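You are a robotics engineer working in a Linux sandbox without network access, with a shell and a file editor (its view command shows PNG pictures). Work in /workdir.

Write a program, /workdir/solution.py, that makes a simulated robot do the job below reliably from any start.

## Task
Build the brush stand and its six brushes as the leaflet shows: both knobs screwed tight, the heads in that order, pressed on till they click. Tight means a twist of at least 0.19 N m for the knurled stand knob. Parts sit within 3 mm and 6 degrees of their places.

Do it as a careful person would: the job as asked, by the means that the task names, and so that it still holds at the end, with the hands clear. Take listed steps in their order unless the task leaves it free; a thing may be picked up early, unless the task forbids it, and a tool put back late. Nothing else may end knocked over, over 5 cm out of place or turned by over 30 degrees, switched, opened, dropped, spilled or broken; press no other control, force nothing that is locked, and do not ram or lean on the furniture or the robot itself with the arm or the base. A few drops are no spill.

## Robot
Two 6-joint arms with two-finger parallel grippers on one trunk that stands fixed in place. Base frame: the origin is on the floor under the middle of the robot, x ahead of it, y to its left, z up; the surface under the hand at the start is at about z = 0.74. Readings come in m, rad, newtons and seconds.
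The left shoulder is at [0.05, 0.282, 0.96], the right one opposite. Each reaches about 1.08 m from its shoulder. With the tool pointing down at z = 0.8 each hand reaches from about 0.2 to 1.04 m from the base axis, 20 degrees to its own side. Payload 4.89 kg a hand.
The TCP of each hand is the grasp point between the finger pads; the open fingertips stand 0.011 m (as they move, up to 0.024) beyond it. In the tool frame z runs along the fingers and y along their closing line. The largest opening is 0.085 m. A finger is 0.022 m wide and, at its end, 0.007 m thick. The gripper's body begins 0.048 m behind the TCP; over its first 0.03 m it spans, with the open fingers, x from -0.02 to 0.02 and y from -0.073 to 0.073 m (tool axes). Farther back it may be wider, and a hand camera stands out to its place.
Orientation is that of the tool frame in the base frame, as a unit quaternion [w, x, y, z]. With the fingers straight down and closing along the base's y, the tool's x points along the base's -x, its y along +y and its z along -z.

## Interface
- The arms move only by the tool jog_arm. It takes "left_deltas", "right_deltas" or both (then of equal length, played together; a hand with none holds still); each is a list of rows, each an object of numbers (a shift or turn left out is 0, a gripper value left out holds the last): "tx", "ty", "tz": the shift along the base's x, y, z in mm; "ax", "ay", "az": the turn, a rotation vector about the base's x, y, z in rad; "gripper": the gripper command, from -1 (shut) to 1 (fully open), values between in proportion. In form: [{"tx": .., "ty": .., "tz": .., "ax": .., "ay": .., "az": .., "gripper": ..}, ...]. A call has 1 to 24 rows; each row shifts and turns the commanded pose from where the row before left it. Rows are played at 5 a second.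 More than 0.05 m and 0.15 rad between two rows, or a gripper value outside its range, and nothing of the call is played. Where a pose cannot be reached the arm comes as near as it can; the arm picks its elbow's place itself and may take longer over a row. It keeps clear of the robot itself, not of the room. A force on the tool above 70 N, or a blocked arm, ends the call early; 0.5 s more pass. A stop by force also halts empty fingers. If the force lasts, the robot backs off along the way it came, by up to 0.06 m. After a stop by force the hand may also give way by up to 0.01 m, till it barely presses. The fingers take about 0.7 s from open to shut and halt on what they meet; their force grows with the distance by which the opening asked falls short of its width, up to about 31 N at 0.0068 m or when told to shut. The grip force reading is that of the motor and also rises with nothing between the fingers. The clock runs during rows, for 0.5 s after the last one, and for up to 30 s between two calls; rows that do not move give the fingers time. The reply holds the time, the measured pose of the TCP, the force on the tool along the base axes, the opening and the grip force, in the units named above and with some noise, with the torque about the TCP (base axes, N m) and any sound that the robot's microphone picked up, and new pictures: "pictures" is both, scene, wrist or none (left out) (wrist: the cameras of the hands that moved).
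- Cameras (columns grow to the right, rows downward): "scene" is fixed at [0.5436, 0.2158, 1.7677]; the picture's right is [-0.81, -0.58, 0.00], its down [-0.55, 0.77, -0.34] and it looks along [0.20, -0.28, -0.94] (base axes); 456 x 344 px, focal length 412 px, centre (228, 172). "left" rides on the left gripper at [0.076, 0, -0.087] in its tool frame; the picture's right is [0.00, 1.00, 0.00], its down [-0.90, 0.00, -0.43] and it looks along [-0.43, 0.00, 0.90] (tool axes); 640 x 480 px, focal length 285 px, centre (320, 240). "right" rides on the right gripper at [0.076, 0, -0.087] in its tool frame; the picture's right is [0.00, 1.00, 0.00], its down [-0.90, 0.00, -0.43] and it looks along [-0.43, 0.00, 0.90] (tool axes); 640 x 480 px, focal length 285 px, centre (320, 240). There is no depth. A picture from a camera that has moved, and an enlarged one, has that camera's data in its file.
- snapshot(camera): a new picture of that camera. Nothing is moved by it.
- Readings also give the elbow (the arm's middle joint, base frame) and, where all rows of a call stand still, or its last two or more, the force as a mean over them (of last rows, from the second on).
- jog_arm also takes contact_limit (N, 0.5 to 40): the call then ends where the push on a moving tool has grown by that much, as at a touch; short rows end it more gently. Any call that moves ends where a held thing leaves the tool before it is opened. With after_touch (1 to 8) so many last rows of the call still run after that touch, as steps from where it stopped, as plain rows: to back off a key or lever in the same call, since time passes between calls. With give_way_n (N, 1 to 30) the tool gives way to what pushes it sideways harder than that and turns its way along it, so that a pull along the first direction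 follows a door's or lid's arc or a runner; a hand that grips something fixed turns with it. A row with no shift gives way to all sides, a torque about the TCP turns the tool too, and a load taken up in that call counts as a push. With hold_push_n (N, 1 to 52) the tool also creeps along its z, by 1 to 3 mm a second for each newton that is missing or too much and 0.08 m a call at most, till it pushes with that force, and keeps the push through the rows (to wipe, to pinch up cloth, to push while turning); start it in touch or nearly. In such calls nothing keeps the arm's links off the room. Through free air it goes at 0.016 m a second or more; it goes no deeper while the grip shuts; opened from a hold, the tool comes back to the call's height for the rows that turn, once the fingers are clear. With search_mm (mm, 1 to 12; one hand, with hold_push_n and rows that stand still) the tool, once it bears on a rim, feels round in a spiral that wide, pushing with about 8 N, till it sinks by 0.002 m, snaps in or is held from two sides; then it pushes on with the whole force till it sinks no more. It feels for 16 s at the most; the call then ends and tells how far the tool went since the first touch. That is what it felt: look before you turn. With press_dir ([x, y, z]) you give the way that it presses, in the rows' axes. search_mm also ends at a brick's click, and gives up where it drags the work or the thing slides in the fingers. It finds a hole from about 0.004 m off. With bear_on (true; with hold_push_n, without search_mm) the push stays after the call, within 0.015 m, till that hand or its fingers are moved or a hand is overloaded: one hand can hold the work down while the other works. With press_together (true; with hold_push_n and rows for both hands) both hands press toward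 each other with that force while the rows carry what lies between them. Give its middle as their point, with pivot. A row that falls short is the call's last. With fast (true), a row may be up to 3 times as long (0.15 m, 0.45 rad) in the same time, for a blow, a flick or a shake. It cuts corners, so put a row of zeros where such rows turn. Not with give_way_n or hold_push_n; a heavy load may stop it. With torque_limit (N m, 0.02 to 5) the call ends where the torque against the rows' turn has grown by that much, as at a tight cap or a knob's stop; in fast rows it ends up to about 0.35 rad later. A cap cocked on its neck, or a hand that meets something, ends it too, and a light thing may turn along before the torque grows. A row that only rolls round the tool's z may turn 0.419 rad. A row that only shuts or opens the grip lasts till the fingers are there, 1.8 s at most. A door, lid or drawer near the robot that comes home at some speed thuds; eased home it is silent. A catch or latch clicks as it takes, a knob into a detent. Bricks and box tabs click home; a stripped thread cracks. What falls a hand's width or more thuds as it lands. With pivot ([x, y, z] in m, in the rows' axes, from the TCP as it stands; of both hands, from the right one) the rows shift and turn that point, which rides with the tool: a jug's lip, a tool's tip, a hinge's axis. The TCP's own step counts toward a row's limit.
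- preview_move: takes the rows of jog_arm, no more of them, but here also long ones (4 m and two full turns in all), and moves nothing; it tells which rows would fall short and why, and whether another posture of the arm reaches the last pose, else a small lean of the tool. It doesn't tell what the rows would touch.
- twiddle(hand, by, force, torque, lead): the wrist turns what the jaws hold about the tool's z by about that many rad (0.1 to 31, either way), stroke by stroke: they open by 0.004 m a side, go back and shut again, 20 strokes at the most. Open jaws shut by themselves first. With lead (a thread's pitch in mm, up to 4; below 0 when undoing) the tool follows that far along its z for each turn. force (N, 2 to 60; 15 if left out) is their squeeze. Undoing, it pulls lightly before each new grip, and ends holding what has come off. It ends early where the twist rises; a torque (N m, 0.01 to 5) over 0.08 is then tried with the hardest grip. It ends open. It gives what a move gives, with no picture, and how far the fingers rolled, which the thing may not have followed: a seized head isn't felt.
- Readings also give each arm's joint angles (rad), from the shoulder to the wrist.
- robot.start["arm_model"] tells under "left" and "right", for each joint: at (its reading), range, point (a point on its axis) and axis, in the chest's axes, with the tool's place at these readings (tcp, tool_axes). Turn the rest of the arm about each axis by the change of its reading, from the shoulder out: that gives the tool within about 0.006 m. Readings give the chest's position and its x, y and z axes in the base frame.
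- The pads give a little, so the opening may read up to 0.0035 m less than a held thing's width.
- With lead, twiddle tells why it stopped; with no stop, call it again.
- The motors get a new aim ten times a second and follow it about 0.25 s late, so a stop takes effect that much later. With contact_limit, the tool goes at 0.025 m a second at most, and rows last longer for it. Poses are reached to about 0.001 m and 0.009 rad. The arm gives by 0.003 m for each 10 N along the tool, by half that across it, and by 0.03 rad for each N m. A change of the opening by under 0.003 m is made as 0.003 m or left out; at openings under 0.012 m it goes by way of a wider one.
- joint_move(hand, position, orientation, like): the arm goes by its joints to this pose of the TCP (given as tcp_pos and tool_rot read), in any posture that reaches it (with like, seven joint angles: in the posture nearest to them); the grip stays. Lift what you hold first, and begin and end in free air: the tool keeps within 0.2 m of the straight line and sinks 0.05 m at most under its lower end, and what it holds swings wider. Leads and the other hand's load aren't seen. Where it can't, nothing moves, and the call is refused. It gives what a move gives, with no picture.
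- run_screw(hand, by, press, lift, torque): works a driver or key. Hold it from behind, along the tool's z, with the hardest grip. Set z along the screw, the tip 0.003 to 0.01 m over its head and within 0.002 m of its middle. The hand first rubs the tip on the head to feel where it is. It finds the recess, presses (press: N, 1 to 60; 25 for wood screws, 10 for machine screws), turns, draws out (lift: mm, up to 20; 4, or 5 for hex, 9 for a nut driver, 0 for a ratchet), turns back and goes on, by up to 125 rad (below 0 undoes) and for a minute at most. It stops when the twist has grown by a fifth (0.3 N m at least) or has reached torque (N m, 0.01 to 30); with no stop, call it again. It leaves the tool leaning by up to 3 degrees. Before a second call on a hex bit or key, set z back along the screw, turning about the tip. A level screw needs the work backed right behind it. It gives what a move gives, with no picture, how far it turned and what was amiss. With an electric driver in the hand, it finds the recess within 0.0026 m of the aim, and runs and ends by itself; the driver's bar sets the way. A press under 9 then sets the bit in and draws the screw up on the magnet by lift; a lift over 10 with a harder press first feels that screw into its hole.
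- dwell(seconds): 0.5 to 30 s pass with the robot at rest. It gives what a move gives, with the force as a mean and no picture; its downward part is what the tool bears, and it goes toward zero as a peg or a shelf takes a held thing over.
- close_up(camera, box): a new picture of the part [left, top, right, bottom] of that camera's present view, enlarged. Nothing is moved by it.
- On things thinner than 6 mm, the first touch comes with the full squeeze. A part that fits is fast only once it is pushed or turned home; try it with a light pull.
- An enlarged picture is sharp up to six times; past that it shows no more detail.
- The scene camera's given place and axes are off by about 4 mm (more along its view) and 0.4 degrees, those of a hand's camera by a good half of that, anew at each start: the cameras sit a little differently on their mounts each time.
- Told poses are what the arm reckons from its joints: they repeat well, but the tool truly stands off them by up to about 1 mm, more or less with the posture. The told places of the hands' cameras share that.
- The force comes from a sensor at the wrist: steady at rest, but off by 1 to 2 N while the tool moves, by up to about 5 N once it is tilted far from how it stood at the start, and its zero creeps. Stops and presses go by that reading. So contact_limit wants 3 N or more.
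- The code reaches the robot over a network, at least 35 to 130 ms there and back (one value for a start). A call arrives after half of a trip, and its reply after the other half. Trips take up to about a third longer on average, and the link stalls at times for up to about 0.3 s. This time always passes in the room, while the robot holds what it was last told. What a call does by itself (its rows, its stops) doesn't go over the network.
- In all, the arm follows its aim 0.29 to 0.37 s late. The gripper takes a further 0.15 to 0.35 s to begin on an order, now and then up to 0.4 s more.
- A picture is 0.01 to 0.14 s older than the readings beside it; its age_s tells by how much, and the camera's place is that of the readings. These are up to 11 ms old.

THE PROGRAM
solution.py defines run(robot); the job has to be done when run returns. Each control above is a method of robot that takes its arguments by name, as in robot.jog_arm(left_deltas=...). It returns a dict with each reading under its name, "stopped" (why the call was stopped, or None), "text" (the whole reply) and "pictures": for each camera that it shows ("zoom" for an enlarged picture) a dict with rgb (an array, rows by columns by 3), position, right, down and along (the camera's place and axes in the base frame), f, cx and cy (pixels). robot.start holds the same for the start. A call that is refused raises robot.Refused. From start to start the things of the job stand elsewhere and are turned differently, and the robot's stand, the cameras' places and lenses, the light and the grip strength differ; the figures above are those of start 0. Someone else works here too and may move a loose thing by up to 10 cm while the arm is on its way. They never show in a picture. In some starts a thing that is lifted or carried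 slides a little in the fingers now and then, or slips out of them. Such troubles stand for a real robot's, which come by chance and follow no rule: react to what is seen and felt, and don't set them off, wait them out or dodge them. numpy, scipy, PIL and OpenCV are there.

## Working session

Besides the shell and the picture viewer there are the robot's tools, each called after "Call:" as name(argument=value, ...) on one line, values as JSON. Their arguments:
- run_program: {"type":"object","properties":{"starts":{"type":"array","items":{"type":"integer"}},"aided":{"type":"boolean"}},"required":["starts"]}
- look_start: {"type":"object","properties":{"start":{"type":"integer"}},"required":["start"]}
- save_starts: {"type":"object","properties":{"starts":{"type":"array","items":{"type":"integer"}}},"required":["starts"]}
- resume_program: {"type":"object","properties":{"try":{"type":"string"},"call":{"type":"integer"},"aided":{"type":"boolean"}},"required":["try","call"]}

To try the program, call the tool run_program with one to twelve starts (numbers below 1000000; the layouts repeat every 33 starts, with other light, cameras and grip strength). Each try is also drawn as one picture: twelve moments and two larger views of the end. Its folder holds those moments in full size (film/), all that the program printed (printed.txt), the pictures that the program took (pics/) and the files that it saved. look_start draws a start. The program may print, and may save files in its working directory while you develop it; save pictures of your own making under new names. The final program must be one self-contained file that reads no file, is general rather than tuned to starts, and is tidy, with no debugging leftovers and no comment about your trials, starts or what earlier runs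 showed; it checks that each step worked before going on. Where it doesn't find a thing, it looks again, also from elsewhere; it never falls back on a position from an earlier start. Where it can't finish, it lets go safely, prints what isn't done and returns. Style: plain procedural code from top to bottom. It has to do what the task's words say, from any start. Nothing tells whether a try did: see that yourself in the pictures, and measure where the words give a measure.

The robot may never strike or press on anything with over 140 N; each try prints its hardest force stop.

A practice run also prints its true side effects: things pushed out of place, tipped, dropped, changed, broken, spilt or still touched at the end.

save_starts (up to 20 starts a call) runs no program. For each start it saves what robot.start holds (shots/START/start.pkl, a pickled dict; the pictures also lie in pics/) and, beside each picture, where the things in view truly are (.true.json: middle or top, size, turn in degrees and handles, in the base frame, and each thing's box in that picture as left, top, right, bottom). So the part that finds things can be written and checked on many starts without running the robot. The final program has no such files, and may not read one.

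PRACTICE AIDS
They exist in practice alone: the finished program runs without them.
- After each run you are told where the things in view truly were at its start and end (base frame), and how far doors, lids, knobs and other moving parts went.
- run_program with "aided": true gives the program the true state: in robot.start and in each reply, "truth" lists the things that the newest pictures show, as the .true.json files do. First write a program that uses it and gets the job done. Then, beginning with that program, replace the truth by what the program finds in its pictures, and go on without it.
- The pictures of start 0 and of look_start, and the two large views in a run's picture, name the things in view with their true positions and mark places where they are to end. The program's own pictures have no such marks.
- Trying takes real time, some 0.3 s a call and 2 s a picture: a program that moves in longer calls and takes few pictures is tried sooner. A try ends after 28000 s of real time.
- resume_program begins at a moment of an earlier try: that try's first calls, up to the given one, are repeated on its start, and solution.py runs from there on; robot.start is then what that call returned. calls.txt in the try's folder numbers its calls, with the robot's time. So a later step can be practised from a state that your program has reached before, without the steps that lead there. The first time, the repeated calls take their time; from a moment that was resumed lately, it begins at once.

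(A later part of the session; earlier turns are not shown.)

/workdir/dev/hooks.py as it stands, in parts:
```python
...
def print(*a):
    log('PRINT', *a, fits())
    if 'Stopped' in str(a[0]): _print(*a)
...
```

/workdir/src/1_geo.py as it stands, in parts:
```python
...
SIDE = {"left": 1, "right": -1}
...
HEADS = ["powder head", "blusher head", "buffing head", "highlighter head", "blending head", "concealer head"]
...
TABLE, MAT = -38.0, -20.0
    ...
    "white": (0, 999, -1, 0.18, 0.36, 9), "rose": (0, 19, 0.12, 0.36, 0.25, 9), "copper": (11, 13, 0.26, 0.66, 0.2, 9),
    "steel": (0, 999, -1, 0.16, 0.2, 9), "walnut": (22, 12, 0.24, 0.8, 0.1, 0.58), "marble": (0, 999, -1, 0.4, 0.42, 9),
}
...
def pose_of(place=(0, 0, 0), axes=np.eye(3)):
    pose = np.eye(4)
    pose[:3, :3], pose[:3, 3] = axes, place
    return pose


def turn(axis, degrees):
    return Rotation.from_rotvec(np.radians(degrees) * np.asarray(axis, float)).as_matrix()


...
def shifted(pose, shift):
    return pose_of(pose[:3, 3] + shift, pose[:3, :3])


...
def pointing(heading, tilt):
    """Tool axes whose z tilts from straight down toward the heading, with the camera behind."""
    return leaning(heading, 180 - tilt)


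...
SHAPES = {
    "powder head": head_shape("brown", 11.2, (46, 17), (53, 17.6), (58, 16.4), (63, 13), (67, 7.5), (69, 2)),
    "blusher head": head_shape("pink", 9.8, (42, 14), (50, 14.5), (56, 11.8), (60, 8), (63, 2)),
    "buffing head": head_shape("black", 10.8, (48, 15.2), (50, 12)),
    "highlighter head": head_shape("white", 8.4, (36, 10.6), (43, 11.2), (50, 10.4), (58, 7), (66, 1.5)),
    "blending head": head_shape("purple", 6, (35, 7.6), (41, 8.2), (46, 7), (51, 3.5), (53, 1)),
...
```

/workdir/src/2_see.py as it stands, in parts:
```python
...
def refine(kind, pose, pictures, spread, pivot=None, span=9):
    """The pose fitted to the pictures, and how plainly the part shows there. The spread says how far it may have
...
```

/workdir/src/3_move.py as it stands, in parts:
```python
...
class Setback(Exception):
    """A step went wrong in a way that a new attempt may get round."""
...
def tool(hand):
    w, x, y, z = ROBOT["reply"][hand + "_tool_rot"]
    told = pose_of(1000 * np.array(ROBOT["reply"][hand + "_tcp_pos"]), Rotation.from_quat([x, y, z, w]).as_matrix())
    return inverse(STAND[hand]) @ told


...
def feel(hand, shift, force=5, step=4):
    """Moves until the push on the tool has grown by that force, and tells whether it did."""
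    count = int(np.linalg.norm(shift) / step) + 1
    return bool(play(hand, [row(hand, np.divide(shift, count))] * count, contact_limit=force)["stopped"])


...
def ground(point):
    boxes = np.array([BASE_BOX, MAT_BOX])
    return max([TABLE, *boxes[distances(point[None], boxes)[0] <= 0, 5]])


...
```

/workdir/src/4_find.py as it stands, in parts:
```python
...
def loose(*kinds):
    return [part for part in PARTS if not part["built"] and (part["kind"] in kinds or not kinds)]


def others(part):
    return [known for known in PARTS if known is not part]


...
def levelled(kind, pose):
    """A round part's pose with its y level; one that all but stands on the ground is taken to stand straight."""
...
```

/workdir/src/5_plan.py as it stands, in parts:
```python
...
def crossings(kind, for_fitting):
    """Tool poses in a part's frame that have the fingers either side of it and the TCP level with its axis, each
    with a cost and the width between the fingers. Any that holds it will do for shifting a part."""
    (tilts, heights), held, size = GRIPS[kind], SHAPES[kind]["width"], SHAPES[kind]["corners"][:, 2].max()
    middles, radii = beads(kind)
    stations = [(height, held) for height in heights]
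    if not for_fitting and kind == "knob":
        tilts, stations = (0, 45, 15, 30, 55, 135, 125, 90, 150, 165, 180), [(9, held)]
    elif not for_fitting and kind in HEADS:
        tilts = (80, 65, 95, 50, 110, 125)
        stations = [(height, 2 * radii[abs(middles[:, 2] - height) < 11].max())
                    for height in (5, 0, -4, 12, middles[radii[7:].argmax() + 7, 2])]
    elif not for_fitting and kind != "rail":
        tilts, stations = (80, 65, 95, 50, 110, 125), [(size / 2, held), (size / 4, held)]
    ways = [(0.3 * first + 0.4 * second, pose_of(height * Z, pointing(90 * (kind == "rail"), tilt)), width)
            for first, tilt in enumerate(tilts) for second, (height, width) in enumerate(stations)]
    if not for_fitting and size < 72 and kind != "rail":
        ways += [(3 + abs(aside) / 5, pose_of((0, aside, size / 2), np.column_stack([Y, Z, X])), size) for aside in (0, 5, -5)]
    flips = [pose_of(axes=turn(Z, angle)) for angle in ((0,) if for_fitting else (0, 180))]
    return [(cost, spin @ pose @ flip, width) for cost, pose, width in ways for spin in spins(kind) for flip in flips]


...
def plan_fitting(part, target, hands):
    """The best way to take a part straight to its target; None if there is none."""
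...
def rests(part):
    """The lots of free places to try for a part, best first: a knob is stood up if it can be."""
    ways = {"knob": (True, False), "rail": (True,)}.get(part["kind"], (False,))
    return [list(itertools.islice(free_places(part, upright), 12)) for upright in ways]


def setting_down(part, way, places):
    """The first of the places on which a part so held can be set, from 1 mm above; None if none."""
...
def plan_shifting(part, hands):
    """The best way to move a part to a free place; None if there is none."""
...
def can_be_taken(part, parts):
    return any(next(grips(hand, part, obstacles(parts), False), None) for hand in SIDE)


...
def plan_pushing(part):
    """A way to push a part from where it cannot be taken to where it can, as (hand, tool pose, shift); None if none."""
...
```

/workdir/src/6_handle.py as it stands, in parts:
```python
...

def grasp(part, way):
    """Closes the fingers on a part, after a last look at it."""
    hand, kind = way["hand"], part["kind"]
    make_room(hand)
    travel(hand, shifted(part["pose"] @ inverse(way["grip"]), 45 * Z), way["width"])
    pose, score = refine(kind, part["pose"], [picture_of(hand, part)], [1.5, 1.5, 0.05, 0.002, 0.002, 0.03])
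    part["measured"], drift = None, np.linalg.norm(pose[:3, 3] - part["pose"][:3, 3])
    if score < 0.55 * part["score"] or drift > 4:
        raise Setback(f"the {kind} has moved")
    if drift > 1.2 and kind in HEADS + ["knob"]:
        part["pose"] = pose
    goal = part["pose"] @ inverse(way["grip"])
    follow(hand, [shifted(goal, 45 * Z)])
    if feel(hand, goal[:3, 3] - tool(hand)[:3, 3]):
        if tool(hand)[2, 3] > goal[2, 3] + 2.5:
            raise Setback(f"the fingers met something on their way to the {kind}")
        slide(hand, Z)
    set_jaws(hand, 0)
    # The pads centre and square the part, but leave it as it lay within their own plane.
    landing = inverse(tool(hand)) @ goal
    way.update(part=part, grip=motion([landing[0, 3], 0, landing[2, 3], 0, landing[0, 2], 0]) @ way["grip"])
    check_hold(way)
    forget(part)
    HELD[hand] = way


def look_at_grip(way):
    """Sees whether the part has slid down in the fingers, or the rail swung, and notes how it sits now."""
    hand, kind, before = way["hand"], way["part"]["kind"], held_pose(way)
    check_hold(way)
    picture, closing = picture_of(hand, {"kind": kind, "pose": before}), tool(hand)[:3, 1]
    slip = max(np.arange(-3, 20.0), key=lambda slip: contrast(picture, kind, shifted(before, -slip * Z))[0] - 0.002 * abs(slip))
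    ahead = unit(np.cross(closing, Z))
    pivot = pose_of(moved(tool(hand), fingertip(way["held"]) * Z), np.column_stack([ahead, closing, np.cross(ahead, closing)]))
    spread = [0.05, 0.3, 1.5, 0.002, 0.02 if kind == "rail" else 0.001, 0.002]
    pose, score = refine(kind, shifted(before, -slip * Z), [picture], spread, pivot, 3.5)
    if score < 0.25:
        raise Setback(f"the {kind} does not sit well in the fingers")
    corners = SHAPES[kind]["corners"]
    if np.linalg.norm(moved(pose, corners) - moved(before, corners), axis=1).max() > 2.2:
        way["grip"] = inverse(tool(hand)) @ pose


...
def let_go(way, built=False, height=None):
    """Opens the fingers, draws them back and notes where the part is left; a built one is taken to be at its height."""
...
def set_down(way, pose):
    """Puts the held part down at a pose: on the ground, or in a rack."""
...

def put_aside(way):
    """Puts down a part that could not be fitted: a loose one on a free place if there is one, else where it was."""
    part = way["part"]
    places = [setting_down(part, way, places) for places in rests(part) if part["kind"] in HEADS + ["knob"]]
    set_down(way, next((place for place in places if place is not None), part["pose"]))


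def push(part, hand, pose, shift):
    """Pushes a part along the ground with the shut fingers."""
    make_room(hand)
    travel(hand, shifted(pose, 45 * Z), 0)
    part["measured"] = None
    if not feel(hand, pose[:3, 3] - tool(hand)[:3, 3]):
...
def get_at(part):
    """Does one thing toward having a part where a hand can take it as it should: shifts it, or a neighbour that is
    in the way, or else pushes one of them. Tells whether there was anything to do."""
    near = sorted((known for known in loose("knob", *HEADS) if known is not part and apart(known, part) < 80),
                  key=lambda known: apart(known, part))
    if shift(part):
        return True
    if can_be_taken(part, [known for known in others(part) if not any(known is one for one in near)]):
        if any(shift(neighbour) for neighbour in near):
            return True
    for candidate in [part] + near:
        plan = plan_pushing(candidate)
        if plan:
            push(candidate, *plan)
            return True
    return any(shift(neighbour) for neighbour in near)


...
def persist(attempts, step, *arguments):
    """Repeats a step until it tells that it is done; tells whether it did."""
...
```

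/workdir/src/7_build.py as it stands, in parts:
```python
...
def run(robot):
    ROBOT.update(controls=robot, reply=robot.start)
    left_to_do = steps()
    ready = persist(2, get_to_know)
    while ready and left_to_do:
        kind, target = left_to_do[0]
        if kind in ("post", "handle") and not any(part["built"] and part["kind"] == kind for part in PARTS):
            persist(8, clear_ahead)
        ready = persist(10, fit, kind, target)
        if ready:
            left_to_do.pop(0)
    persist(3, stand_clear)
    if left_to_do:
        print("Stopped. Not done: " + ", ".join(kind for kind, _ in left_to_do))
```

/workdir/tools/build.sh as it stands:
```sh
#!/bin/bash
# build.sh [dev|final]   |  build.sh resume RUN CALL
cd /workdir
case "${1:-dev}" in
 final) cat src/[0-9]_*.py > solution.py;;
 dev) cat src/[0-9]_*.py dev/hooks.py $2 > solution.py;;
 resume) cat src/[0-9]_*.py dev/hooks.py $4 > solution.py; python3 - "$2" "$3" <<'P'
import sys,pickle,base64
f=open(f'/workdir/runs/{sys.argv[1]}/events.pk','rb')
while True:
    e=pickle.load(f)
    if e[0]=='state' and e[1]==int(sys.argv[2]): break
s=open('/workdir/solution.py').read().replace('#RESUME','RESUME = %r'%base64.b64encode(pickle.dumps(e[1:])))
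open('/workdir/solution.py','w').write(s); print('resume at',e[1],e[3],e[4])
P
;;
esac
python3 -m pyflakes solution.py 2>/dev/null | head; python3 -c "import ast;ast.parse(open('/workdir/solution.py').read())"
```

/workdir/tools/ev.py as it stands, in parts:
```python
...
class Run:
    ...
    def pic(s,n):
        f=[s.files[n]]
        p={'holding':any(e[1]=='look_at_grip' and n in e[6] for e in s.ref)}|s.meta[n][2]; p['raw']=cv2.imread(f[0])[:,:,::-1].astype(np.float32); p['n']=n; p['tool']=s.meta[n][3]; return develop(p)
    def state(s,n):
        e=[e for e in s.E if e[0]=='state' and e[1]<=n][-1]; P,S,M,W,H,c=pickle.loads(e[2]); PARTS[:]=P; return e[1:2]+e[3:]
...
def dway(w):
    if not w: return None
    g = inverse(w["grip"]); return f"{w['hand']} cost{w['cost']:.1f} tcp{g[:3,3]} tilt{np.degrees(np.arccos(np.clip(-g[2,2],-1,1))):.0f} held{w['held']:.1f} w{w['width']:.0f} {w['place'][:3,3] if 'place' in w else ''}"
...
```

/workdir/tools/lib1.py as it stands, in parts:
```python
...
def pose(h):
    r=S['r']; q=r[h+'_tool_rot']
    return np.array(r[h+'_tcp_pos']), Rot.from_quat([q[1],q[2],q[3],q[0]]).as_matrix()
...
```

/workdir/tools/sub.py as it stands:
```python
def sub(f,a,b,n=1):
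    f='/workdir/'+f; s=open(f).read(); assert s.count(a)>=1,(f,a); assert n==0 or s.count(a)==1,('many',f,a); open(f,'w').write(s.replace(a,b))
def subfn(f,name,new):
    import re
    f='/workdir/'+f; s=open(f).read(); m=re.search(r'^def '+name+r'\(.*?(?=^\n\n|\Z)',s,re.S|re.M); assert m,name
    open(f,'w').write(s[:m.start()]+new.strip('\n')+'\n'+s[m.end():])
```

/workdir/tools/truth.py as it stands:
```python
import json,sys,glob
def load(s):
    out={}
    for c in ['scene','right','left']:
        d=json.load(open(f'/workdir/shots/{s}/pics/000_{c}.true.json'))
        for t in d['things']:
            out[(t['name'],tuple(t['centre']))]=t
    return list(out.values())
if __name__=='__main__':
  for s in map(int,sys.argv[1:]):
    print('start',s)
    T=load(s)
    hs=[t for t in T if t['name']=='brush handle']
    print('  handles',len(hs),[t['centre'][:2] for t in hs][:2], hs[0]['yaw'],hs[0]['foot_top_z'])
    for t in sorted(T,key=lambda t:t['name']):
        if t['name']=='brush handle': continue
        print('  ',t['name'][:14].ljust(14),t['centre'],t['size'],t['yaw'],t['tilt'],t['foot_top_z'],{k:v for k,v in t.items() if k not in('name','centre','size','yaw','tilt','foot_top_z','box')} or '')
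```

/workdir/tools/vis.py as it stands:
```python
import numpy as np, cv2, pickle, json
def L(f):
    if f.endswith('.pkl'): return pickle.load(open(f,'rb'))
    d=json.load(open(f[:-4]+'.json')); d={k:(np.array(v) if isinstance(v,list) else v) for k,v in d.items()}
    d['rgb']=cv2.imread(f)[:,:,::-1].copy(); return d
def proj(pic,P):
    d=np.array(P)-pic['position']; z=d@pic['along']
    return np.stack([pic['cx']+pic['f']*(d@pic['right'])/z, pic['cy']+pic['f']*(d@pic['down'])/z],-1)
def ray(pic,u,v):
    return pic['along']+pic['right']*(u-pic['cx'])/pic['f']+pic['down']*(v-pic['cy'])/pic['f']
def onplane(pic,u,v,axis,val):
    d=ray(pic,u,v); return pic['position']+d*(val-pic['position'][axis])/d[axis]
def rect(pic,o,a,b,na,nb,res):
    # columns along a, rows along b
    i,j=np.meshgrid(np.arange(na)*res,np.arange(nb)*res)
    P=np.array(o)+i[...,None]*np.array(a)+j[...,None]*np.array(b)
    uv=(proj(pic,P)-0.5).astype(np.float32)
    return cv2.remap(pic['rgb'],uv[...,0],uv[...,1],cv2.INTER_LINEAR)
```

```bash
cd /workdir; cat tools/sub.py; cat tools/off.py; ls shots | wc -l
```

```text
def sub(f,a,b,n=1):
    f='/workdir/'+f; s=open(f).read(); assert s.count(a)>=1,(f,a); assert n==0 or s.count(a)==1,('many',f,a); open(f,'w').write(s.replace(a,b))
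def subfn(f,name,new):
    import re
    f='/workdir/'+f; s=open(f).read(); m=re.search(r'^def '+name+r'\(.*?(?=^\n\n|\Z)',s,re.S|re.M); assert m,name
    open(f,'w').write(s[:m.start()]+new.strip('\n')+'\n'+s[m.end():])
import sys,glob,pickle; sys.path.insert(0,'/workdir/tools')
import numpy as np, cv2
from vis import L
from truth import load
for f in sorted(glob.glob('/workdir/src/[0-9]_*.py')): exec(compile(open(f).read(),f,'exec'))
np.set_printoptions(precision=2,suppress=True,linewidth=170)
def mk(raw,white,origin,opening=85):
    rgb=raw['rgb'].astype(np.float32)/np.float32(white)
    told=pose_of(np.array(raw['position'])*1000,Rotation.from_matrix(np.column_stack([raw['right'],raw['down'],raw['along']])).as_matrix())
    return dict(rgb=rgb,hsv=cv2.cvtColor(cv2.GaussianBlur(rgb,(0,0),0.8),cv2.COLOR_RGB2HSV),maps={},told=told,camera=shifted(told,-np.array(origin)),f=raw['f'],centre=np.array([raw['cx'],raw['cy']]),opening=opening)
def draw(pic,items,scale=1):
    im=np.clip(pic['rgb'][:,:,::-1]*190,0,255).astype(np.uint8); im=cv2.resize(im,None,fx=scale,fy=scale)
    for kind,pose in items:
        pl=inverse(pic['camera'])@pose
        for c,p,n in outline(pic,kind,pl):
            for u in project(pic,moved(pl,p))*scale: cv2.circle(im,(int(u[0]*16-8),int(u[1]*16-8)),16,(0,255,0) if c in('gold','rose','copper','walnut','marble') else (0,0,255),-1,cv2.LINE_AA,4)
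    return im
def mont(ims,cols,sc,out='/workdir/v/m.png'):
    ims=[cv2.resize(i,(int(640*sc),int(480*sc)),interpolation=cv2.INTER_AREA) for i in ims]
    while len(ims)%cols: ims.append(np.zeros_like(ims[0]))
    cv2.imwrite(out,np.vstack([np.hstack(ims[i:i+cols]) for i in range(0,len(ims),cols)]))
def y0of(s): return [t for t in load(s) if 'rail' in t['name']][0]['centre'][1]*1000
def whiteof(raws,origin):
    P=np.array([[x,y,0] for x in (-28,-20,-14,14,22) for y in np.linspace(-140,140,60)]); w=[]
    for r in raws:
        p=mk(r,1,origin); q=moved(inverse(p['camera']),P); q=q[in_view(p,q)]
        if len(q): w.append(sample(p['rgb'],project(p,q)))
    return np.percentile(np.vstack(w),70,axis=0)
def loadpics(run):
    P=pickle.load(open(f'/workdir/runs/{run}/pics.pk','rb'))
    for p in P: p['raw']=p['raw'].astype(np.float32)
    return P
def bgr(p): return p['raw'][:,:,::-1].astype(np.uint8)
def loadrun(run):
    P,S,M,W=pickle.load(open(f'/workdir/runs/{run}/pics.pk','rb'))
    STAND.update(S); MOUNT.update(M); WHITE.update(W)
    return P
def dev(p):
    q={'holding':False}|p; q['raw']=p['raw'].astype(np.float32); return develop(q)
def topmap(parts,sc=0.8):
    im=np.full((int(520*sc),int(1080*sc),3),200,np.uint8); f=lambda x,y:(int((540-y)*sc),int((260-x)*sc))
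    for b in FIXTURES:
        if b[4]: cv2.circle(im,f(*b[:2]),int(b[4]*sc),(60,110,160),-1)
        else: cv2.rectangle(im,f(b[0]-b[2],b[1]-b[3]),f(b[0]+b[2],b[1]+b[3]),(170,160,150) if b[5]==MAT else (255,255,255) if b[5]==0 else (110,160,200),-1)
    col={'pow':(40,60,100),'blu':(160,120,230),'buf':(0,0,0),'hig':(235,235,235),'ble':(160,40,110),'con':(140,140,0),'kno':(0,180,230),'han':(170,170,240),'pos':(80,100,190),'rai':(40,60,90)}
    for p in parts:
        m,r=beads(p['kind'])
        for z,q,rr in zip(m[:,2],moved(p['pose'],m),r): cv2.circle(im,f(*q[:2]),int(rr*sc),(0,200,255) if p['kind'] in HEADS and z<27 else col[p['kind'][:3]],-1)
    return im
def setup(run,parts):
    PARTS[:]=[{'kind':k,'pose':pose_of(p),'built':False,'score':1} for k,p in RACKED]
    for p in parts:
        if any(q['kind']==p['kind'] and np.linalg.norm(q['pose'][:3,3]-p['pose'][:3,3])<25 for q in PARTS): continue
        PARTS.append({**p,'pose':levelled(p['kind'],p['pose']),'built':False,'score':1})
    y0=y0of(int(run.split('start')[1]))
    for h in SIDE: STAND[h]=pose_of((816,y0,778))
53
```

```bash
cd /workdir; python3 - <<'P'
exec(open('tools/sub.py').read())
sub('src/5_plan.py','''        tilts, stations = (0, 45, 15, 30, 55, 135, 125, 90, 150, 165, 180), [(9, held)]
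''','''        tilts, stations = (45, 135, 0, 30, 55, 125, 150, 15, 165, 90, 180), [(9, held)]
''')
sub('src/5_plan.py','''    ways = [(0.3 * first + 0.4 * second, pose_of(height * Z, pointing(90 * (kind == "rail"), tilt)), width)
            for first, tilt in enumerate(tilts) for second, (height, width) in enumerate(stations)]
''','''    ways = [(0.3 * first + 0.4 * second, pose_of(height * Z, pointing(90 * (kind == "rail"), tilt)), width)
            for first, tilt in enumerate(tilts) for second, (height, width) in enumerate(stations)]
    if not for_fitting and kind == "knob":
        # Held toward the near end, it can be tipped by a quarter turn without the pads meeting the ground.
        ways = [(cost, shifted(pose, -5 * np.sign(round(pose[2, 2], 2)) * Z), width) for cost, pose, width in ways]
''')
sub('src/1_geo.py','"walnut": (22, 12, 0.24, 0.8, 0.1, 0.58)','"walnut": (21, 13, 0.12, 0.8, 0.1, 0.78)')
sub('src/6_handle.py','''    for candidate in [part] + near:
        plan = plan_pushing(candidate)
''','''    for candidate in [part] + near:
        plan = not can_be_taken(candidate, others(candidate)) and plan_pushing(candidate)
''')
P
python3 - <<'P'
import time
exec(open('/workdir/tools/ev.py').read().split("if __name__")[0])
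for run,n in (('029_start9',203),('029_start29',210),('029_start29',225)):
    r=Run(run); print(r.state(n))
    k=loose('knob')[0]
    e=[e for e in r.ref if e[1]=='inspect' and e[2]=='knob' and e[6][0]>n][0]
    k['pose']=levelled('knob',e[4])
    if run.endswith('t9') and k['pose'][2,2]>0: k['pose']=k['pose']@pose_of(18*Z,turn(Y,180))
    if run.endswith('t29') and n==210 and k['pose'][1,2]>0: k['pose']=levelled('knob',k['pose']@pose_of(18*Z,turn(Y,180)))
    for i in range(3):
        print(k['pose'][:3,3],k['pose'][:3,2]); t=time.time()
        w=plan_fitting(k,pose_of((0,155,53)),SIDE); print(' fit',dway(w))
        if w: break
        w=plan_shifting(k,SIDE); print(' shift',dway(w),w and w['place'][:3,2],round(time.time()-t,1))
        if not w: break
        k['pose']=levelled('knob',shifted(w['place'],-Z))
for run in ('029_start14','029_start9','029_start29'):
    r=Run(run)
    for e in r.ref:
        if e[2]=='rail' and e[6][0]<260:
            p,s=refine('rail',e[3],[r.pic(n) for n in e[6]],e[7],*e[8],**e[9]); print(run,e[1],e[6],round(e[5],2),round(s,2),p[:3,3]-e[4][:3,3],1000*(p[0,1]-e[4][0,1]))
P
```

```text
(203, 'knob', np.float64(155.0))
[ -87.65 -402.09  -20.  ] [-0.  0. -1.]
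 fit None
 shift right cost0.5 tcp[11.66 -4.24 -8.4 ] tilt135 held25.5 w32 [-171.36 -202.97   -6.25] [ 0.71 -0.71  0.  ] 0.7
[-171.36 -202.97   -7.25] [ 0.71 -0.71  0.  ]
 fit None
 shift right cost0.2 tcp[-13.11  -0.    27.11] tilt45 held25.5 w40 [-165.   -149.33  -19.  ] [0. 0. 1.] 1.1
[-165.   -149.33  -20.  ] [0. 0. 1.]
 fit left cost0.2 tcp[-0.    0.   29.04] tilt0 held25.5 w40 
(210, 'knob', np.float64(155.0))
[ 108.74 -379.45  -25.48] [ 0.11 -0.99  0.04]
 fit None
 shift right cost1.9 tcp[-14.37   0.    24.06] tilt55 held25.5 w40 [-165.     -4.63  -19.  ] [0. 0. 1.] 0.3
[-165.     -4.63  -20.  ] [0. 0. 1.]
 fit left cost0.2 tcp[-0.    0.   29.04] tilt0 held25.5 w34 
(225, 'knob', np.float64(155.0))
[-174.11   -4.32   -7.26] [ 1.   -0.01  0.07]
 fit None
 shift right cost0.1 tcp[-12.4   0.   26.4] tilt45 held25.5 w34 [-165.     40.37  -19.  ] [0. 0. 1.] 1.5
[-165.     40.37  -20.  ] [0. 0. 1.]
 fit left cost0.2 tcp[-0.    0.   29.04] tilt0 held25.5 w34 
029_start14 inspect [184, 186] 0.52 0.59 [ 0.05  0.04 -0.01] 0.08919490528598063
029_start14 grasp [196] 0.49 0.64 [-0.04  0.02 -0.01] -0.5322959244916836
029_start14 look_at_grip [201] 0.22 0.41 [ 0.82 -0.06  1.71] -3.427985188085283
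029_start14 inspect [209, 211] 0.64 0.7 [0.02 0.04 0.04] 0.7374028815202959
029_start14 grasp [221] 0.27 0.81 [-0.02  0.07 -0.03] -0.3330267122380309
029_start14 inspect [225, 227] 0.62 0.68 [0.03 0.08 0.03] 0.9651374753033275
029_start14 grasp [237] 0.3 0.85 [-0.01  0.08 -0.02] -0.8112228053899825
029_start14 inspect [241, 243] 0.64 0.7 [0.07 0.05 0.  ] 0.5335752570773001
029_start14 grasp [253] 0.28 0.82 [ 0.01  0.09 -0.03] -0.6452633624483718
029_start14 inspect [257, 259] 0.65 0.72 [ 0.07  0.05 -0.01] 0.4721387291689331
029_start9 inspect [144, 146] 0.58 0.67 [0.02 0.05 0.02] 0.664145345166529
029_start9 grasp [156] 0.57 0.76 [-0.04  0.05 -0.  ] -0.5109338210389696
029_start9 look_at_grip [161] 0.39 0.45 [-0.1   0.04  0.53] -0.9618092181943277
029_start9 look_at_grip [163] 0.47 0.48 [-0.08  0.02  0.06] -0.7390324340380704
029_start9 inspect [172, 174] 0.49 0.64 [ 0.02  0.1  -0.03] 0.03460280171132786
029_start29 inspect [150, 152] 0.58 0.7 [ 0.15  0.01 -0.23] -1.0520536362890984
029_start29 grasp [162] 0.33 0.62 [-0.13  0.11 -0.01] -1.2931832558964584
029_start29 look_at_grip [167] 0.41 0.45 [0.03 0.02 0.15] 0.3746769034300465
029_start29 look_at_grip [169] 0.52 0.5 [-0.07  0.04  0.12] -0.4511139809983897
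029_start29 inspect [178, 180] 0.67 0.69 [ 0.05 -0.03  0.11] 0.06651795208657504
```

```bash
cd /workdir; python3 - <<'P'
exec(open('tools/sub.py').read())
sub('src/6_handle.py','''def grasp(part, way):
''','''def doubt(part, trouble):
    """Gives up the attempt over what a picture suggests, unless the same doubt has twice come to nothing."""
    part["doubts"] = part.get("doubts", []) + [trouble]
    if part["doubts"].count(trouble) <= 2:
        raise Setback(f"the {part['kind']} {trouble}")


def grasp(part, way):
''')
sub('src/6_handle.py','''        raise Setback(f"the {kind} has moved")
    if drift > 1.2''','''        doubt(part, "seems to have moved")
    elif drift > 1.2''')
sub('src/6_handle.py','''    if score < 0.25:
        raise Setback(f"the {kind} does not sit well in the fingers")
    corners = SHAPES[kind]["corners"]
    if np.linalg''','''    corners = SHAPES[kind]["corners"]
    if score < 0.25:
        doubt(way["part"], "does not seem to sit well in the fingers")
    elif np.linalg''')
subfn('src/6_handle.py','put_aside','''
def put_aside(way):
    """Puts down a part that could not be fitted: a loose one on a free place if there is one, else where it was.
    If that fails twice, it is lowered onto whatever is under it."""
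    part, way["failures"] = way["part"], way.get("failures", 0) + 1
    if way["failures"] > 2:
        feel(way["hand"], (TABLE - tool(way["hand"])[2, 3]) * Z, 4)
        let_go(way)
    else:
        places = [setting_down(part, way, places) for places in rests(part) if part["kind"] in HEADS + ["knob"]]
        set_down(way, next((place for place in places if place is not None), part["pose"]))
''')
sub('src/7_build.py','persist(3, stand_clear)','persist(5, stand_clear)')
P
tools/build.sh dev
```

```text
(no output)
```

Call:
run_program(starts=[9,14,15,19,21,24,5,7])

```text
start 9: the program ran to its end; ended at 1479 s after 683 calls; force stops 0; side effects: none; picture: runs/030_start9/film.png
truly, at the start (base frame, m): brush rail middle [0.921, 0.0, 0.772], turned -90.0 degrees; square stand post middle [0.886, -0.252, 0.794], turned -90.0 degrees; square stand post middle [0.886, -0.308, 0.794], turned -90.0 degrees; brush handle middle [0.766, 0.31, 0.81], turned -90.0 degrees; brush handle middle [0.766, 0.25, 0.81], turned -90.0 degrees; brush handle middle [0.826, 0.31, 0.81], turned -90.0 degrees; brush handle middle [0.826, 0.25, 0.81], turned -90.0 degrees; brush handle middle [0.886, 0.31, 0.81], turned -90.0 degrees; brush handle middle [0.886, 0.25, 0.81], turned -90.0 degrees; knurled stand knob middle [0.728, -0.402, 0.749], turned 41.0 degrees; knurled stand knob middle [0.668, -0.275, 0.767], turned 154.0 degrees; powder brush head middle [0.714, -0.159, 0.773], turned 136.0 degrees; blusher brush head middle [0.71, 0.215, 0.77], turned -144.0 degrees; buffing brush head middle [0.815, -0.262, 0.77], turned -129.0 degrees; highlighter brush head middle [0.654, 0.041, 0.769], turned 14.0 degrees; blending brush head middle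 [0.802, -0.325, 0.766], turned 47.0 degrees
truly, at the end (base frame, m): brush rail middle [0.816, 0.0, 0.827], turned -90.0 degrees; square stand post middle [0.816, -0.155, 0.804], turned -93.0 degrees; brush handle middle [0.816, -0.066, 0.82], turned -110.0 degrees; brush handle middle [0.816, -0.11, 0.82], turned -89.0 degrees; brush handle middle [0.816, 0.022, 0.82], turned -87.0 degrees; brush handle middle [0.816, -0.022, 0.82], turned -88.0 degrees; brush handle middle [0.816, 0.11, 0.82], turned -92.0 degrees; brush handle middle [0.816, 0.066, 0.82], turned -91.0 degrees; knurled stand knob middle [0.816, 0.155, 0.84], turned 70.0 degrees; knurled stand knob middle [0.816, -0.155, 0.84], turned 140.0 degrees; powder brush head middle [0.816, 0.11, 0.898], turned -163.0 degrees; blusher brush head middle [0.816, 0.066, 0.895], turned -177.0 degrees; buffing brush head middle [0.816, 0.022, 0.888], turned -162.0 degrees; highlighter brush head middle [0.816, -0.022, 0.896], turned -165.0 degrees; blending brush head middle [0.816, -0.066, 0.889], turned 175.0 degrees; concealer brush head middle [0.816, -0.11, 0.886], turned 170.0 degrees

start 14: the program ran to its end; ended at 1698 s after 751 calls; force stops 0; side effects: none; picture: runs/030_start14/film.png
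truly, at the start (base frame, m): brush rail middle [0.921, 0.0, 0.772], turned -90.0 degrees; square stand post middle [0.886, -0.252, 0.794], turned -90.0 degrees; square stand post middle [0.886, -0.308, 0.794], turned -90.0 degrees; brush handle middle [0.766, 0.31, 0.81], turned -90.0 degrees; brush handle middle [0.766, 0.25, 0.81], turned -90.0 degrees; brush handle middle [0.826, 0.31, 0.81], turned -90.0 degrees; brush handle middle [0.826, 0.25, 0.81], turned -90.0 degrees; brush handle middle [0.886, 0.31, 0.81], turned -90.0 degrees; brush handle middle [0.886, 0.25, 0.81], turned -90.0 degrees; knurled stand knob middle [0.816, -0.217, 0.767], turned 103.0 degrees; knurled stand knob middle [0.842, -0.339, 0.767], turned 174.0 degrees; powder brush head middle [0.822, 0.215, 0.772], turned 99.0 degrees; blusher brush head middle [0.625, 0.247, 0.769], turned -96.0 degrees; buffing brush head middle [0.624, 0.132, 0.768], turned 81.0 degrees; highlighter brush head middle [0.704, -0.194, 0.769], turned -65.0 degrees; blending brush head middle [0.734, 0.169, 0.766], turned 103.0 degrees
truly, at the end (base frame, m): brush rail middle [0.816, 0.0, 0.827], turned -90.0 degrees; square stand post middle [0.816, -0.155, 0.804], turned -93.0 degrees; brush handle middle [0.816, -0.066, 0.82], turned -114.0 degrees; brush handle middle [0.816, -0.11, 0.82], turned -98.0 degrees; brush handle middle [0.816, 0.022, 0.82], turned -87.0 degrees; brush handle middle [0.816, -0.022, 0.82], turned -94.0 degrees; brush handle middle [0.816, 0.11, 0.82], turned -81.0 degrees; brush handle middle [0.816, 0.066, 0.82], turned -96.0 degrees; knurled stand knob middle [0.816, -0.155, 0.84], turned 32.0 degrees; knurled stand knob middle [0.816, 0.155, 0.84], turned 105.0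 degrees; powder brush head middle [0.816, 0.11, 0.898], turned 139.0 degrees; blusher brush head middle [0.816, 0.066, 0.894], turned -149.0 degrees; buffing brush head middle [0.816, 0.022, 0.888], turned 170.0 degrees; highlighter brush head middle [0.816, -0.022, 0.896], turned 166.0 degrees; blending brush head middle [0.816, -0.066, 0.889], turned -167.0 degrees; concealer brush head middle [0.816, -0.11, 0.885], turned -9.0 degrees

start 15: the program ran to its end; ended at 1533 s after 609 calls; force stops 0; side effects: none; picture: runs/030_start15/film.png
truly, at the start (base frame, m): brush rail middle [0.921, -0.1, 0.772], turned -90.0 degrees; square stand post middle [0.886, -0.352, 0.794], turned -90.0 degrees; square stand post middle [0.886, -0.408, 0.794], turned -90.0 degrees; brush handle middle [0.766, 0.21, 0.81], turned -90.0 degrees; brush handle middle [0.766, 0.15, 0.81], turned -90.0 degrees; brush handle middle [0.826, 0.21, 0.81], turned -90.0 degrees; brush handle middle [0.826, 0.15, 0.81], turned -90.0 degrees; brush handle middle [0.886, 0.21, 0.81], turned -90.0 degrees; brush handle middle [0.886, 0.15, 0.81], turned -90.0 degrees; knurled stand knob middle [0.728, -0.082, 0.767], turned -33.0 degrees; knurled stand knob middle [0.753, -0.419, 0.767], turned -134.0 degrees; powder brush head middle [0.744, -0.199, 0.773], turned 51.0 degrees; blusher brush head middle [0.983, 0.181, 0.752], turned -1.0 degrees; buffing brush head middle [0.676, -0.365, 0.769], turned -47.0 degrees; highlighter brush head middle [0.647, 0.093, 0.769], turned 96.0 degrees; blending brush head middle [0.59, -0.17, 0.748], turned -165.0 degrees
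truly, at the end (base frame, m): brush rail middle [0.816, -0.1, 0.827], turned -90.0 degrees; square stand post middle [0.816, -0.255, 0.804], turned -92.0 degrees; brush handle middle [0.816, -0.166, 0.82], turned -84.0 degrees; brush handle middle [0.816, -0.21, 0.82], turned -93.0 degrees; brush handle middle [0.816, -0.078, 0.82], turned -98.0 degrees; brush handle middle [0.816, -0.122, 0.82], turned -96.0 degrees; brush handle middle [0.816, 0.01, 0.82], turned -86.0 degrees; brush handle middle [0.816, -0.034, 0.82], turned -93.0 degrees; knurled stand knob middle [0.816, -0.255, 0.84], turned -47.0 degrees; knurled stand knob middle [0.816, 0.055, 0.84], turned -152.0 degrees; powder brush head middle [0.816, 0.01, 0.898], turned 107.0 degrees; blusher brush head middle [0.816, -0.034, 0.894], turned 86.0 degrees; buffing brush head middle [0.816, -0.078, 0.888], turned -166.0 degrees; highlighter brush head middle [0.816, -0.122, 0.896], turned -165.0 degrees; blending brush head middle [0.816, -0.166, 0.889], turned -7.0 degrees; concealer brush head middle [0.816, -0.21, 0.886], turned -173.0 degrees

start 19: the program ran to its end; ended at 1546 s after 774 calls; force stops 0; side effects: none; picture: runs/030_start19/film.png
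truly, at the start (base frame, m): brush rail middle [0.921, 0.0, 0.772], turned -90.0 degrees; square stand post middle [0.886, -0.252, 0.794], turned -90.0 degrees; square stand post middle [0.886, -0.308, 0.794], turned -90.0 degrees; brush handle middle [0.766, 0.31, 0.81], turned -90.0 degrees; brush handle middle [0.766, 0.25, 0.81], turned -90.0 degrees; brush handle middle [0.826, 0.31, 0.81], turned -90.0 degrees; brush handle middle [0.826, 0.25, 0.81], turned -90.0 degrees; brush handle middle [0.886, 0.31, 0.81], turned -90.0 degrees; brush handle middle [0.886, 0.25, 0.81], turned -90.0 degrees; knurled stand knob middle [0.758, -0.296, 0.767], turned 100.0 degrees; knurled stand knob middle [0.793, -0.352, 0.767], turned -111.0 degrees; powder brush head middle [0.599, -0.138, 0.754], turned -168.0 degrees; blusher brush head middle [0.62, 0.275, 0.769], turned -180.0 degrees; buffing brush head middle [0.692, -0.296, 0.769], turned -9.0 degrees; highlighter brush head middle [0.646, -0.219, 0.769], turned -162.0 degrees; blending brush head middle [0.967, -0.285, 0.748], turned 3.0 degrees
truly, at the end (base frame, m): brush rail middle [0.816, 0.0, 0.827], turned -90.0 degrees; square stand post middle [0.816, -0.155, 0.804], turned -93.0 degrees; brush handle middle [0.816, -0.066, 0.82], turned -116.0 degrees; brush handle middle [0.816, -0.11, 0.82], turned -94.0 degrees; brush handle middle [0.816, 0.022, 0.82], turned -88.0 degrees; brush handle middle [0.816, -0.022, 0.82], turned -92.0 degrees; brush handle middle [0.816, 0.11, 0.82], turned -93.0 degrees; brush handle middle [0.816, 0.066, 0.82], turned -90.0 degrees; knurled stand knob middle [0.816, -0.155, 0.84], turned 78.0 degrees; knurled stand knob middle [0.816, 0.155, 0.84], turned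 -142.0 degrees; powder brush head middle [0.816, 0.11, 0.898], turned 42.0 degrees; blusher brush head middle [0.816, 0.066, 0.894], turned -166.0 degrees; buffing brush head middle [0.816, 0.022, 0.888], turned -174.0 degrees; highlighter brush head middle [0.816, -0.022, 0.896], turned -161.0 degrees; blending brush head middle [0.816, -0.066, 0.89], turned -144.0 degrees; concealer brush head middle [0.816, -0.11, 0.885], turned 173.0 degrees

start 21: the program ran to its end; ended at 1435 s after 668 calls; force stops 0; side effects: none; picture: runs/030_start21/film.png
truly, at the start (base frame, m): brush rail middle [0.921, 0.0, 0.772], turned -90.0 degrees; square stand post middle [0.886, -0.252, 0.794], turned -90.0 degrees; square stand post middle [0.886, -0.308, 0.794], turned -90.0 degrees; brush handle middle [0.766, 0.31, 0.81], turned -90.0 degrees; brush handle middle [0.766, 0.25, 0.81], turned -90.0 degrees; brush handle middle [0.826, 0.31, 0.81], turned -90.0 degrees; brush handle middle [0.826, 0.25, 0.81], turned -90.0 degrees; brush handle middle [0.886, 0.31, 0.81], turned -90.0 degrees; brush handle middle [0.886, 0.25, 0.81], turned -90.0 degrees; knurled stand knob middle [0.952, -0.361, 0.767], turned 82.0 degrees; knurled stand knob middle [0.727, -0.069, 0.767], turned 117.0 degrees; powder brush head middle [0.649, -0.028, 0.773], turned 157.0 degrees; blusher brush head middle [0.743, 0.04, 0.77], turned -1.0 degrees; buffing brush head middle [0.68, 0.045, 0.769], turned 95.0 degrees; highlighter brush head middle [0.621, 0.032, 0.768], turned -24.0 degrees; blending brush head middle [0.893, -0.342, 0.766], turned -73.0 degrees
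truly, at the end (base frame, m): brush rail middle [0.816, 0.0, 0.827], turned -90.0 degrees; square stand post middle [0.816, -0.155, 0.804], turned -92.0 degrees; brush handle middle [0.816, -0.066, 0.82], turned -104.0 degrees; brush handle middle [0.816, -0.11, 0.82], turned -95.0 degrees; brush handle middle [0.816, 0.022, 0.82], turned -102.0 degrees; brush handle middle [0.816, -0.022, 0.82], turned -92.0 degrees; brush handle middle [0.816, 0.11, 0.82], turned -88.0 degrees; brush handle middle [0.816, 0.066, 0.82], turned -89.0 degrees; knurled stand knob middle [0.816, 0.155, 0.84], turned 0.0 degrees; knurled stand knob middle [0.816, -0.155, 0.84], turned 104.0 degrees; powder brush head middle [0.816, 0.11, 0.898], turned -164.0 degrees; blusher brush head middle [0.816, 0.066, 0.894], turned -103.0 degrees; buffing brush head middle [0.816, 0.022, 0.888], turned -164.0 degrees; highlighter brush head middle [0.816, -0.022, 0.896], turned 172.0 degrees; blending brush head middle [0.816, -0.066, 0.889], turned -171.0 degrees; concealer brush head middle [0.816, -0.11, 0.885], turned -173.0 degrees

start 24: the program ran to its end; ended at 1501 s after 671 calls; force stops 0; side effects: none; picture: runs/030_start24/film.png
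truly, at the start (base frame, m): brush rail middle [0.921, 0.05, 0.772], turned -90.0 degrees; square stand post middle [0.886, -0.202, 0.794], turned -90.0 degrees; square stand post middle [0.886, -0.258, 0.794], turned -90.0 degrees; brush handle middle [0.766, 0.36, 0.81], turned -90.0 degrees; brush handle middle [0.766, 0.3, 0.81], turned -90.0 degrees; brush handle middle [0.826, 0.36, 0.81], turned -90.0 degrees; brush handle middle [0.826, 0.3, 0.81], turned -90.0 degrees; brush handle middle [0.886, 0.36, 0.81], turned -90.0 degrees; brush handle middle [0.886, 0.3, 0.81], turned -90.0 degrees; knurled stand knob middle [0.769, -0.156, 0.767], turned 175.0 degrees; knurled stand knob middle [0.869, -0.3, 0.767], turned -180.0 degrees; powder brush head middle [0.687, 0.2, 0.773], turned -41.0 degrees; blusher brush head middle [0.644, 0.076, 0.77], turned -112.0 degrees; buffing brush head middle [0.746, -0.278, 0.77], turned 163.0 degrees; highlighter brush head middle [0.795, -0.203, 0.769], turned 109.0 degrees; blending brush head middle [0.623, -0.01, 0.765], turned 139.0 degrees
truly, at the end (base frame, m): brush rail middle [0.816, 0.05, 0.827], turned -90.0 degrees; square stand post middle [0.816, -0.105, 0.804], turned -93.0 degrees; brush handle middle [0.816, -0.016, 0.82], turned -120.0 degrees; brush handle middle [0.816, -0.06, 0.82], turned -112.0 degrees; brush handle middle [0.816, 0.072, 0.82], turned -92.0 degrees; brush handle middle [0.816, 0.028, 0.82], turned -94.0 degrees; brush handle middle [0.816, 0.16, 0.82], turned -95.0 degrees; brush handle middle [0.816, 0.116, 0.82], turned -91.0 degrees; knurled stand knob middle [0.816, -0.105, 0.84], turned 166.0 degrees; knurled stand knob middle [0.816, 0.205, 0.84], turned 84.0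 degrees; powder brush head middle [0.816, 0.16, 0.898], turned 121.0 degrees; blusher brush head middle [0.816, 0.116, 0.895], turned -165.0 degrees; buffing brush head middle [0.816, 0.072, 0.889], turned 177.0 degrees; highlighter brush head middle [0.817, 0.028, 0.897], turned 168.0 degrees; blending brush head middle [0.816, -0.016, 0.889], turned 174.0 degrees; concealer brush head middle [0.816, -0.06, 0.885], turned 179.0 degrees

start 5: the program ran to its end; ended at 1534 s after 739 calls; force stops 0; side effects: none; picture: runs/030_start5/film.png
truly, at the start (base frame, m): brush rail middle [0.921, 0.1, 0.772], turned -90.0 degrees; square stand post middle [0.886, -0.152, 0.794], turned -90.0 degrees; square stand post middle [0.886, -0.208, 0.794], turned -90.0 degrees; brush handle middle [0.766, 0.41, 0.81], turned -90.0 degrees; brush handle middle [0.766, 0.35, 0.81], turned -90.0 degrees; brush handle middle [0.826, 0.41, 0.81], turned -90.0 degrees; brush handle middle [0.826, 0.35, 0.81], turned -90.0 degrees; brush handle middle [0.886, 0.41, 0.81], turned -90.0 degrees; brush handle middle [0.886, 0.35, 0.81], turned -90.0 degrees; knurled stand knob middle [0.699, -0.251, 0.767], turned 142.0 degrees; knurled stand knob middle [0.994, -0.195, 0.749], turned -121.0 degrees; powder brush head middle [0.594, 0.161, 0.76], turned 149.0 degrees; blusher brush head middle [0.706, 0.135, 0.77], turned -176.0 degrees; buffing brush head middle [0.699, 0.086, 0.769], turned 60.0 degrees; highlighter brush head middle [0.644, -0.161, 0.769], turned 163.0 degrees; blending brush head middle [0.732, -0.069, 0.766], turned -14.0 degrees
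truly, at the end (base frame, m): brush rail middle [0.816, 0.1, 0.827], turned -90.0 degrees; square stand post middle [0.816, -0.055, 0.804], turned -93.0 degrees; brush handle middle [0.816, 0.034, 0.82], turned -129.0 degrees; brush handle middle [0.816, -0.01, 0.82], turned -124.0 degrees; brush handle middle [0.816, 0.122, 0.82], turned -92.0 degrees; brush handle middle [0.816, 0.078, 0.82], turned -88.0 degrees; brush handle middle [0.816, 0.21, 0.82], turned -94.0 degrees; brush handle middle [0.816, 0.166, 0.82], turned -93.0 degrees; knurled stand knob middle [0.816, -0.055, 0.84], turned 120.0 degrees; knurled stand knob middle [0.816, 0.255, 0.84], turned 151.0 degrees; powder brush head middle [0.816, 0.21, 0.898], turned -114.0 degrees; blusher brush head middle [0.816, 0.166, 0.895], turned -174.0 degrees; buffing brush head middle [0.816, 0.122, 0.888], turned -132.0 degrees; highlighter brush head middle [0.816, 0.078, 0.897], turned -159.0 degrees; blending brush head middle [0.816, 0.034, 0.889], turned 167.0 degrees; concealer brush head middle [0.816, -0.01, 0.885], turned -169.0 degrees

start 7: the program ran to its end; ended at 1706 s after 751 calls; force stops 0; side effects: none; picture: runs/030_start7/film.png
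truly, at the start (base frame, m): brush rail middle [0.921, 0.05, 0.772], turned -90.0 degrees; square stand post middle [0.886, -0.202, 0.794], turned -90.0 degrees; square stand post middle [0.886, -0.258, 0.794], turned -90.0 degrees; brush handle middle [0.766, 0.36, 0.81], turned -90.0 degrees; brush handle middle [0.766, 0.3, 0.81], turned -90.0 degrees; brush handle middle [0.826, 0.36, 0.81], turned -90.0 degrees; brush handle middle [0.826, 0.3, 0.81], turned -90.0 degrees; brush handle middle [0.886, 0.36, 0.81], turned -90.0 degrees; brush handle middle [0.886, 0.3, 0.81], turned -90.0 degrees; knurled stand knob middle [0.964, -0.332, 0.753], turned -142.0 degrees; knurled stand knob middle [0.663, -0.24, 0.767], turned 75.0 degrees; powder brush head middle [0.643, 0.154, 0.772], turned -160.0 degrees; blusher brush head middle [0.745, 0.045, 0.77], turned -66.0 degrees; buffing brush head middle [0.848, -0.212, 0.77], turned 60.0 degrees; highlighter brush head middle [0.671, 0.344, 0.769], turned 25.0 degrees; blending brush head middle [0.676, 0.069, 0.766], turned 17.0 degrees
truly, at the end (base frame, m): brush rail middle [0.815, 0.05, 0.827], turned -90.0 degrees; square stand post middle [0.816, -0.105, 0.804], turned -92.0 degrees; brush handle middle [0.816, -0.016, 0.82], turned -128.0 degrees; brush handle middle [0.816, -0.06, 0.82], turned -109.0 degrees; brush handle middle [0.816, 0.072, 0.82], turned -89.0 degrees; brush handle middle [0.816, 0.028, 0.82], turned -95.0 degrees; brush handle middle [0.816, 0.16, 0.82], turned -86.0 degrees; brush handle middle [0.816, 0.116, 0.82], turned -90.0 degrees; knurled stand knob middle [0.816, 0.205, 0.84], turned -73.0 degrees; knurled stand knob middle [0.816, -0.105, 0.84], turned 67.0 degrees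; powder brush head middle [0.816, 0.16, 0.898], turned -171.0 degrees; blusher brush head middle [0.816, 0.116, 0.895], turned -149.0 degrees; buffing brush head middle [0.816, 0.072, 0.888], turned 177.0 degrees; highlighter brush head middle [0.816, 0.028, 0.896], turned -164.0 degrees; blending brush head middle [0.816, -0.016, 0.889], turned -169.0 degrees; concealer brush head middle [0.816, -0.06, 0.885], turned -177.0 degrees
```

```bash
cd /workdir; python3 tools/sum.py 030; cp solution.py dev/solution_030.py; ls runs/030_start9; cat runs/030_start9/printed.txt | head -20
```

```text
030_start14 found8 [push powd@120][push powd@130] p155@139. p-155@164. rail0@188. knob-155@220. knob155@251[down knob]/266. h-110@297. h-66@322. h-22@349. h22@373. h66@398. h110@423. powd110@447[push powd@451]/457[push powd@461]/466[down powd]/481..... blus66@531.<short@557> buff22@561.<short@586> high-22@590.....<short@638> blen-66@642[down blen]/657{slid2.2}[down blen]/672....<short@715> conc-110@719.<short@746> END 1698s
030_start15 found8  p155@90. p-155@114. rail0@137. knob-155@171. knob155@201.
   #231 knob does not sit as it should /231 h-110@249. h-66@273. h-22@298. h22@324. h66@349. h110@373. powd110@398[down powd]/414. blus66@443[down blus]/459. buff22@488. high-22@518. blen-66@550.<short@576> conc-110@580. END 1533s
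030_start19 found8 {slid-2.3}[down blen] p155@134..... p-155@177. rail0@200{slid2.1}{slid-1.4}. knob-155@232. knob155@261
   #267 knob seems to have moved 0.00[0.2 0.9 0. ]0.0/269
   #280 knob was not where it had been /280[down knob]/295. h-110@326. h-66@351. h-22@378. h22@402. h66@427. h110@452. powd110@477[down powd]/492.<short@517> blus66@521.<short@546> buff22@550.<short@577> high-22@581{slid3.1}...
   #614 highlighter head does not seem to sit well in fingers [down high]/619.<short@644> blen-66@648.<short@673> conc-110@677{slid2.4}.............<short@769> END 1546s
030_start21 found8  p155@95. p-155@118. rail0@141. knob-155@175. knob155@205[down knob]/220. h-110@251. h-66@275{slid-2.6}.. h-22@305. h22@329{slid2.7}{slid-6.3}.. h66@358. h110@382{slid3.}. powd110@406. blus66@434[down blus]/456.<short@483> buff22@487. high-22@518.<short@544> blen-66@548[down blen]/564.<short@590> conc-110@594
   #609 right h did not get where it was sent (stopped in row 5 (right h/611
   #632 concealer head was not where it had been /632..<short@662> END 1435s
030_start24 found8  p155@110.....<short@152> p-155@156. rail0@179. knob-155@213[down knob]/234. knob155@265[down knob]/280. h-110@311. h-66@336. h-22@361. h22@385. h66@409. h110@433. powd110@457[down powd]/479. blus66@508.<short@534> buff22@538.<short@563> high-22@567. blen-66@595.<short@620> conc-110@624[down conc]/641. END 1501s
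030_start5 found8  p155@130. p-155@154. rail0@178. knob-155@212. knob155@243[down knob]/259[down knob]/275. h-110@305. h-66@330. h-22@354. h22@378. h66@403. h110@428. powd110@452..<short@485> blus66@489[down blus]/505. buff22@535.<short@562> high-22@566.<short@593> blen-66@597[down blen]/613.<short@638> conc-110@642{slid3.6}............. END 1534s
030_start7 found8 [down conc] p155@120. p-155@146. rail0@169. knob-155@206
   #217 knob seems to have moved 0.00[-0.  0. -0.]0.0/219
   #226 knob was not where it had been /226{slid-8.2}.<notfast@247>
   #253 knob does not sit as it should /253 knob155@270[down knob]/286[down knob]/302. h-110@333.. h-66@360. h-22@385. h22@409. h66@433. h110@458. powd110@482. blus66@511[down blus]/528. buff22@557{slid2.9}[down buff]/573{slid2.2}. high-22@602.<short@630> blen-66@634[down blen]/656.<short@681> conc-110@685[down conc]/705[down conc]/721.<short@746> END 1706s
030_start9 found8  p155@101. p-155@124. rail0@147. knob-155@180. knob155@210
   #216 knob seems to have moved 0.46[-1.1  0.5  0. ]0.0/218
   #224 knob seems to have moved 0.00[-0.7  0.7  0. ]0.0/226{slid2.6}[down knob]/241[down knob]/257. h-110@287. h-66@313. h-22@340. h22@364. h66@389. h110@414. powd110@438.<short@464> blus66@468..... buff22@522.<short@549> high-22@553[down high]/575.<short@601> blen-66@605[down blen]/621{slid2.4}.<short@647> conc-110@651.<short@678> END 1479s
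calls.txt
events.pk
film
film.png
log.txt
pics
printed.txt
solution.py
```

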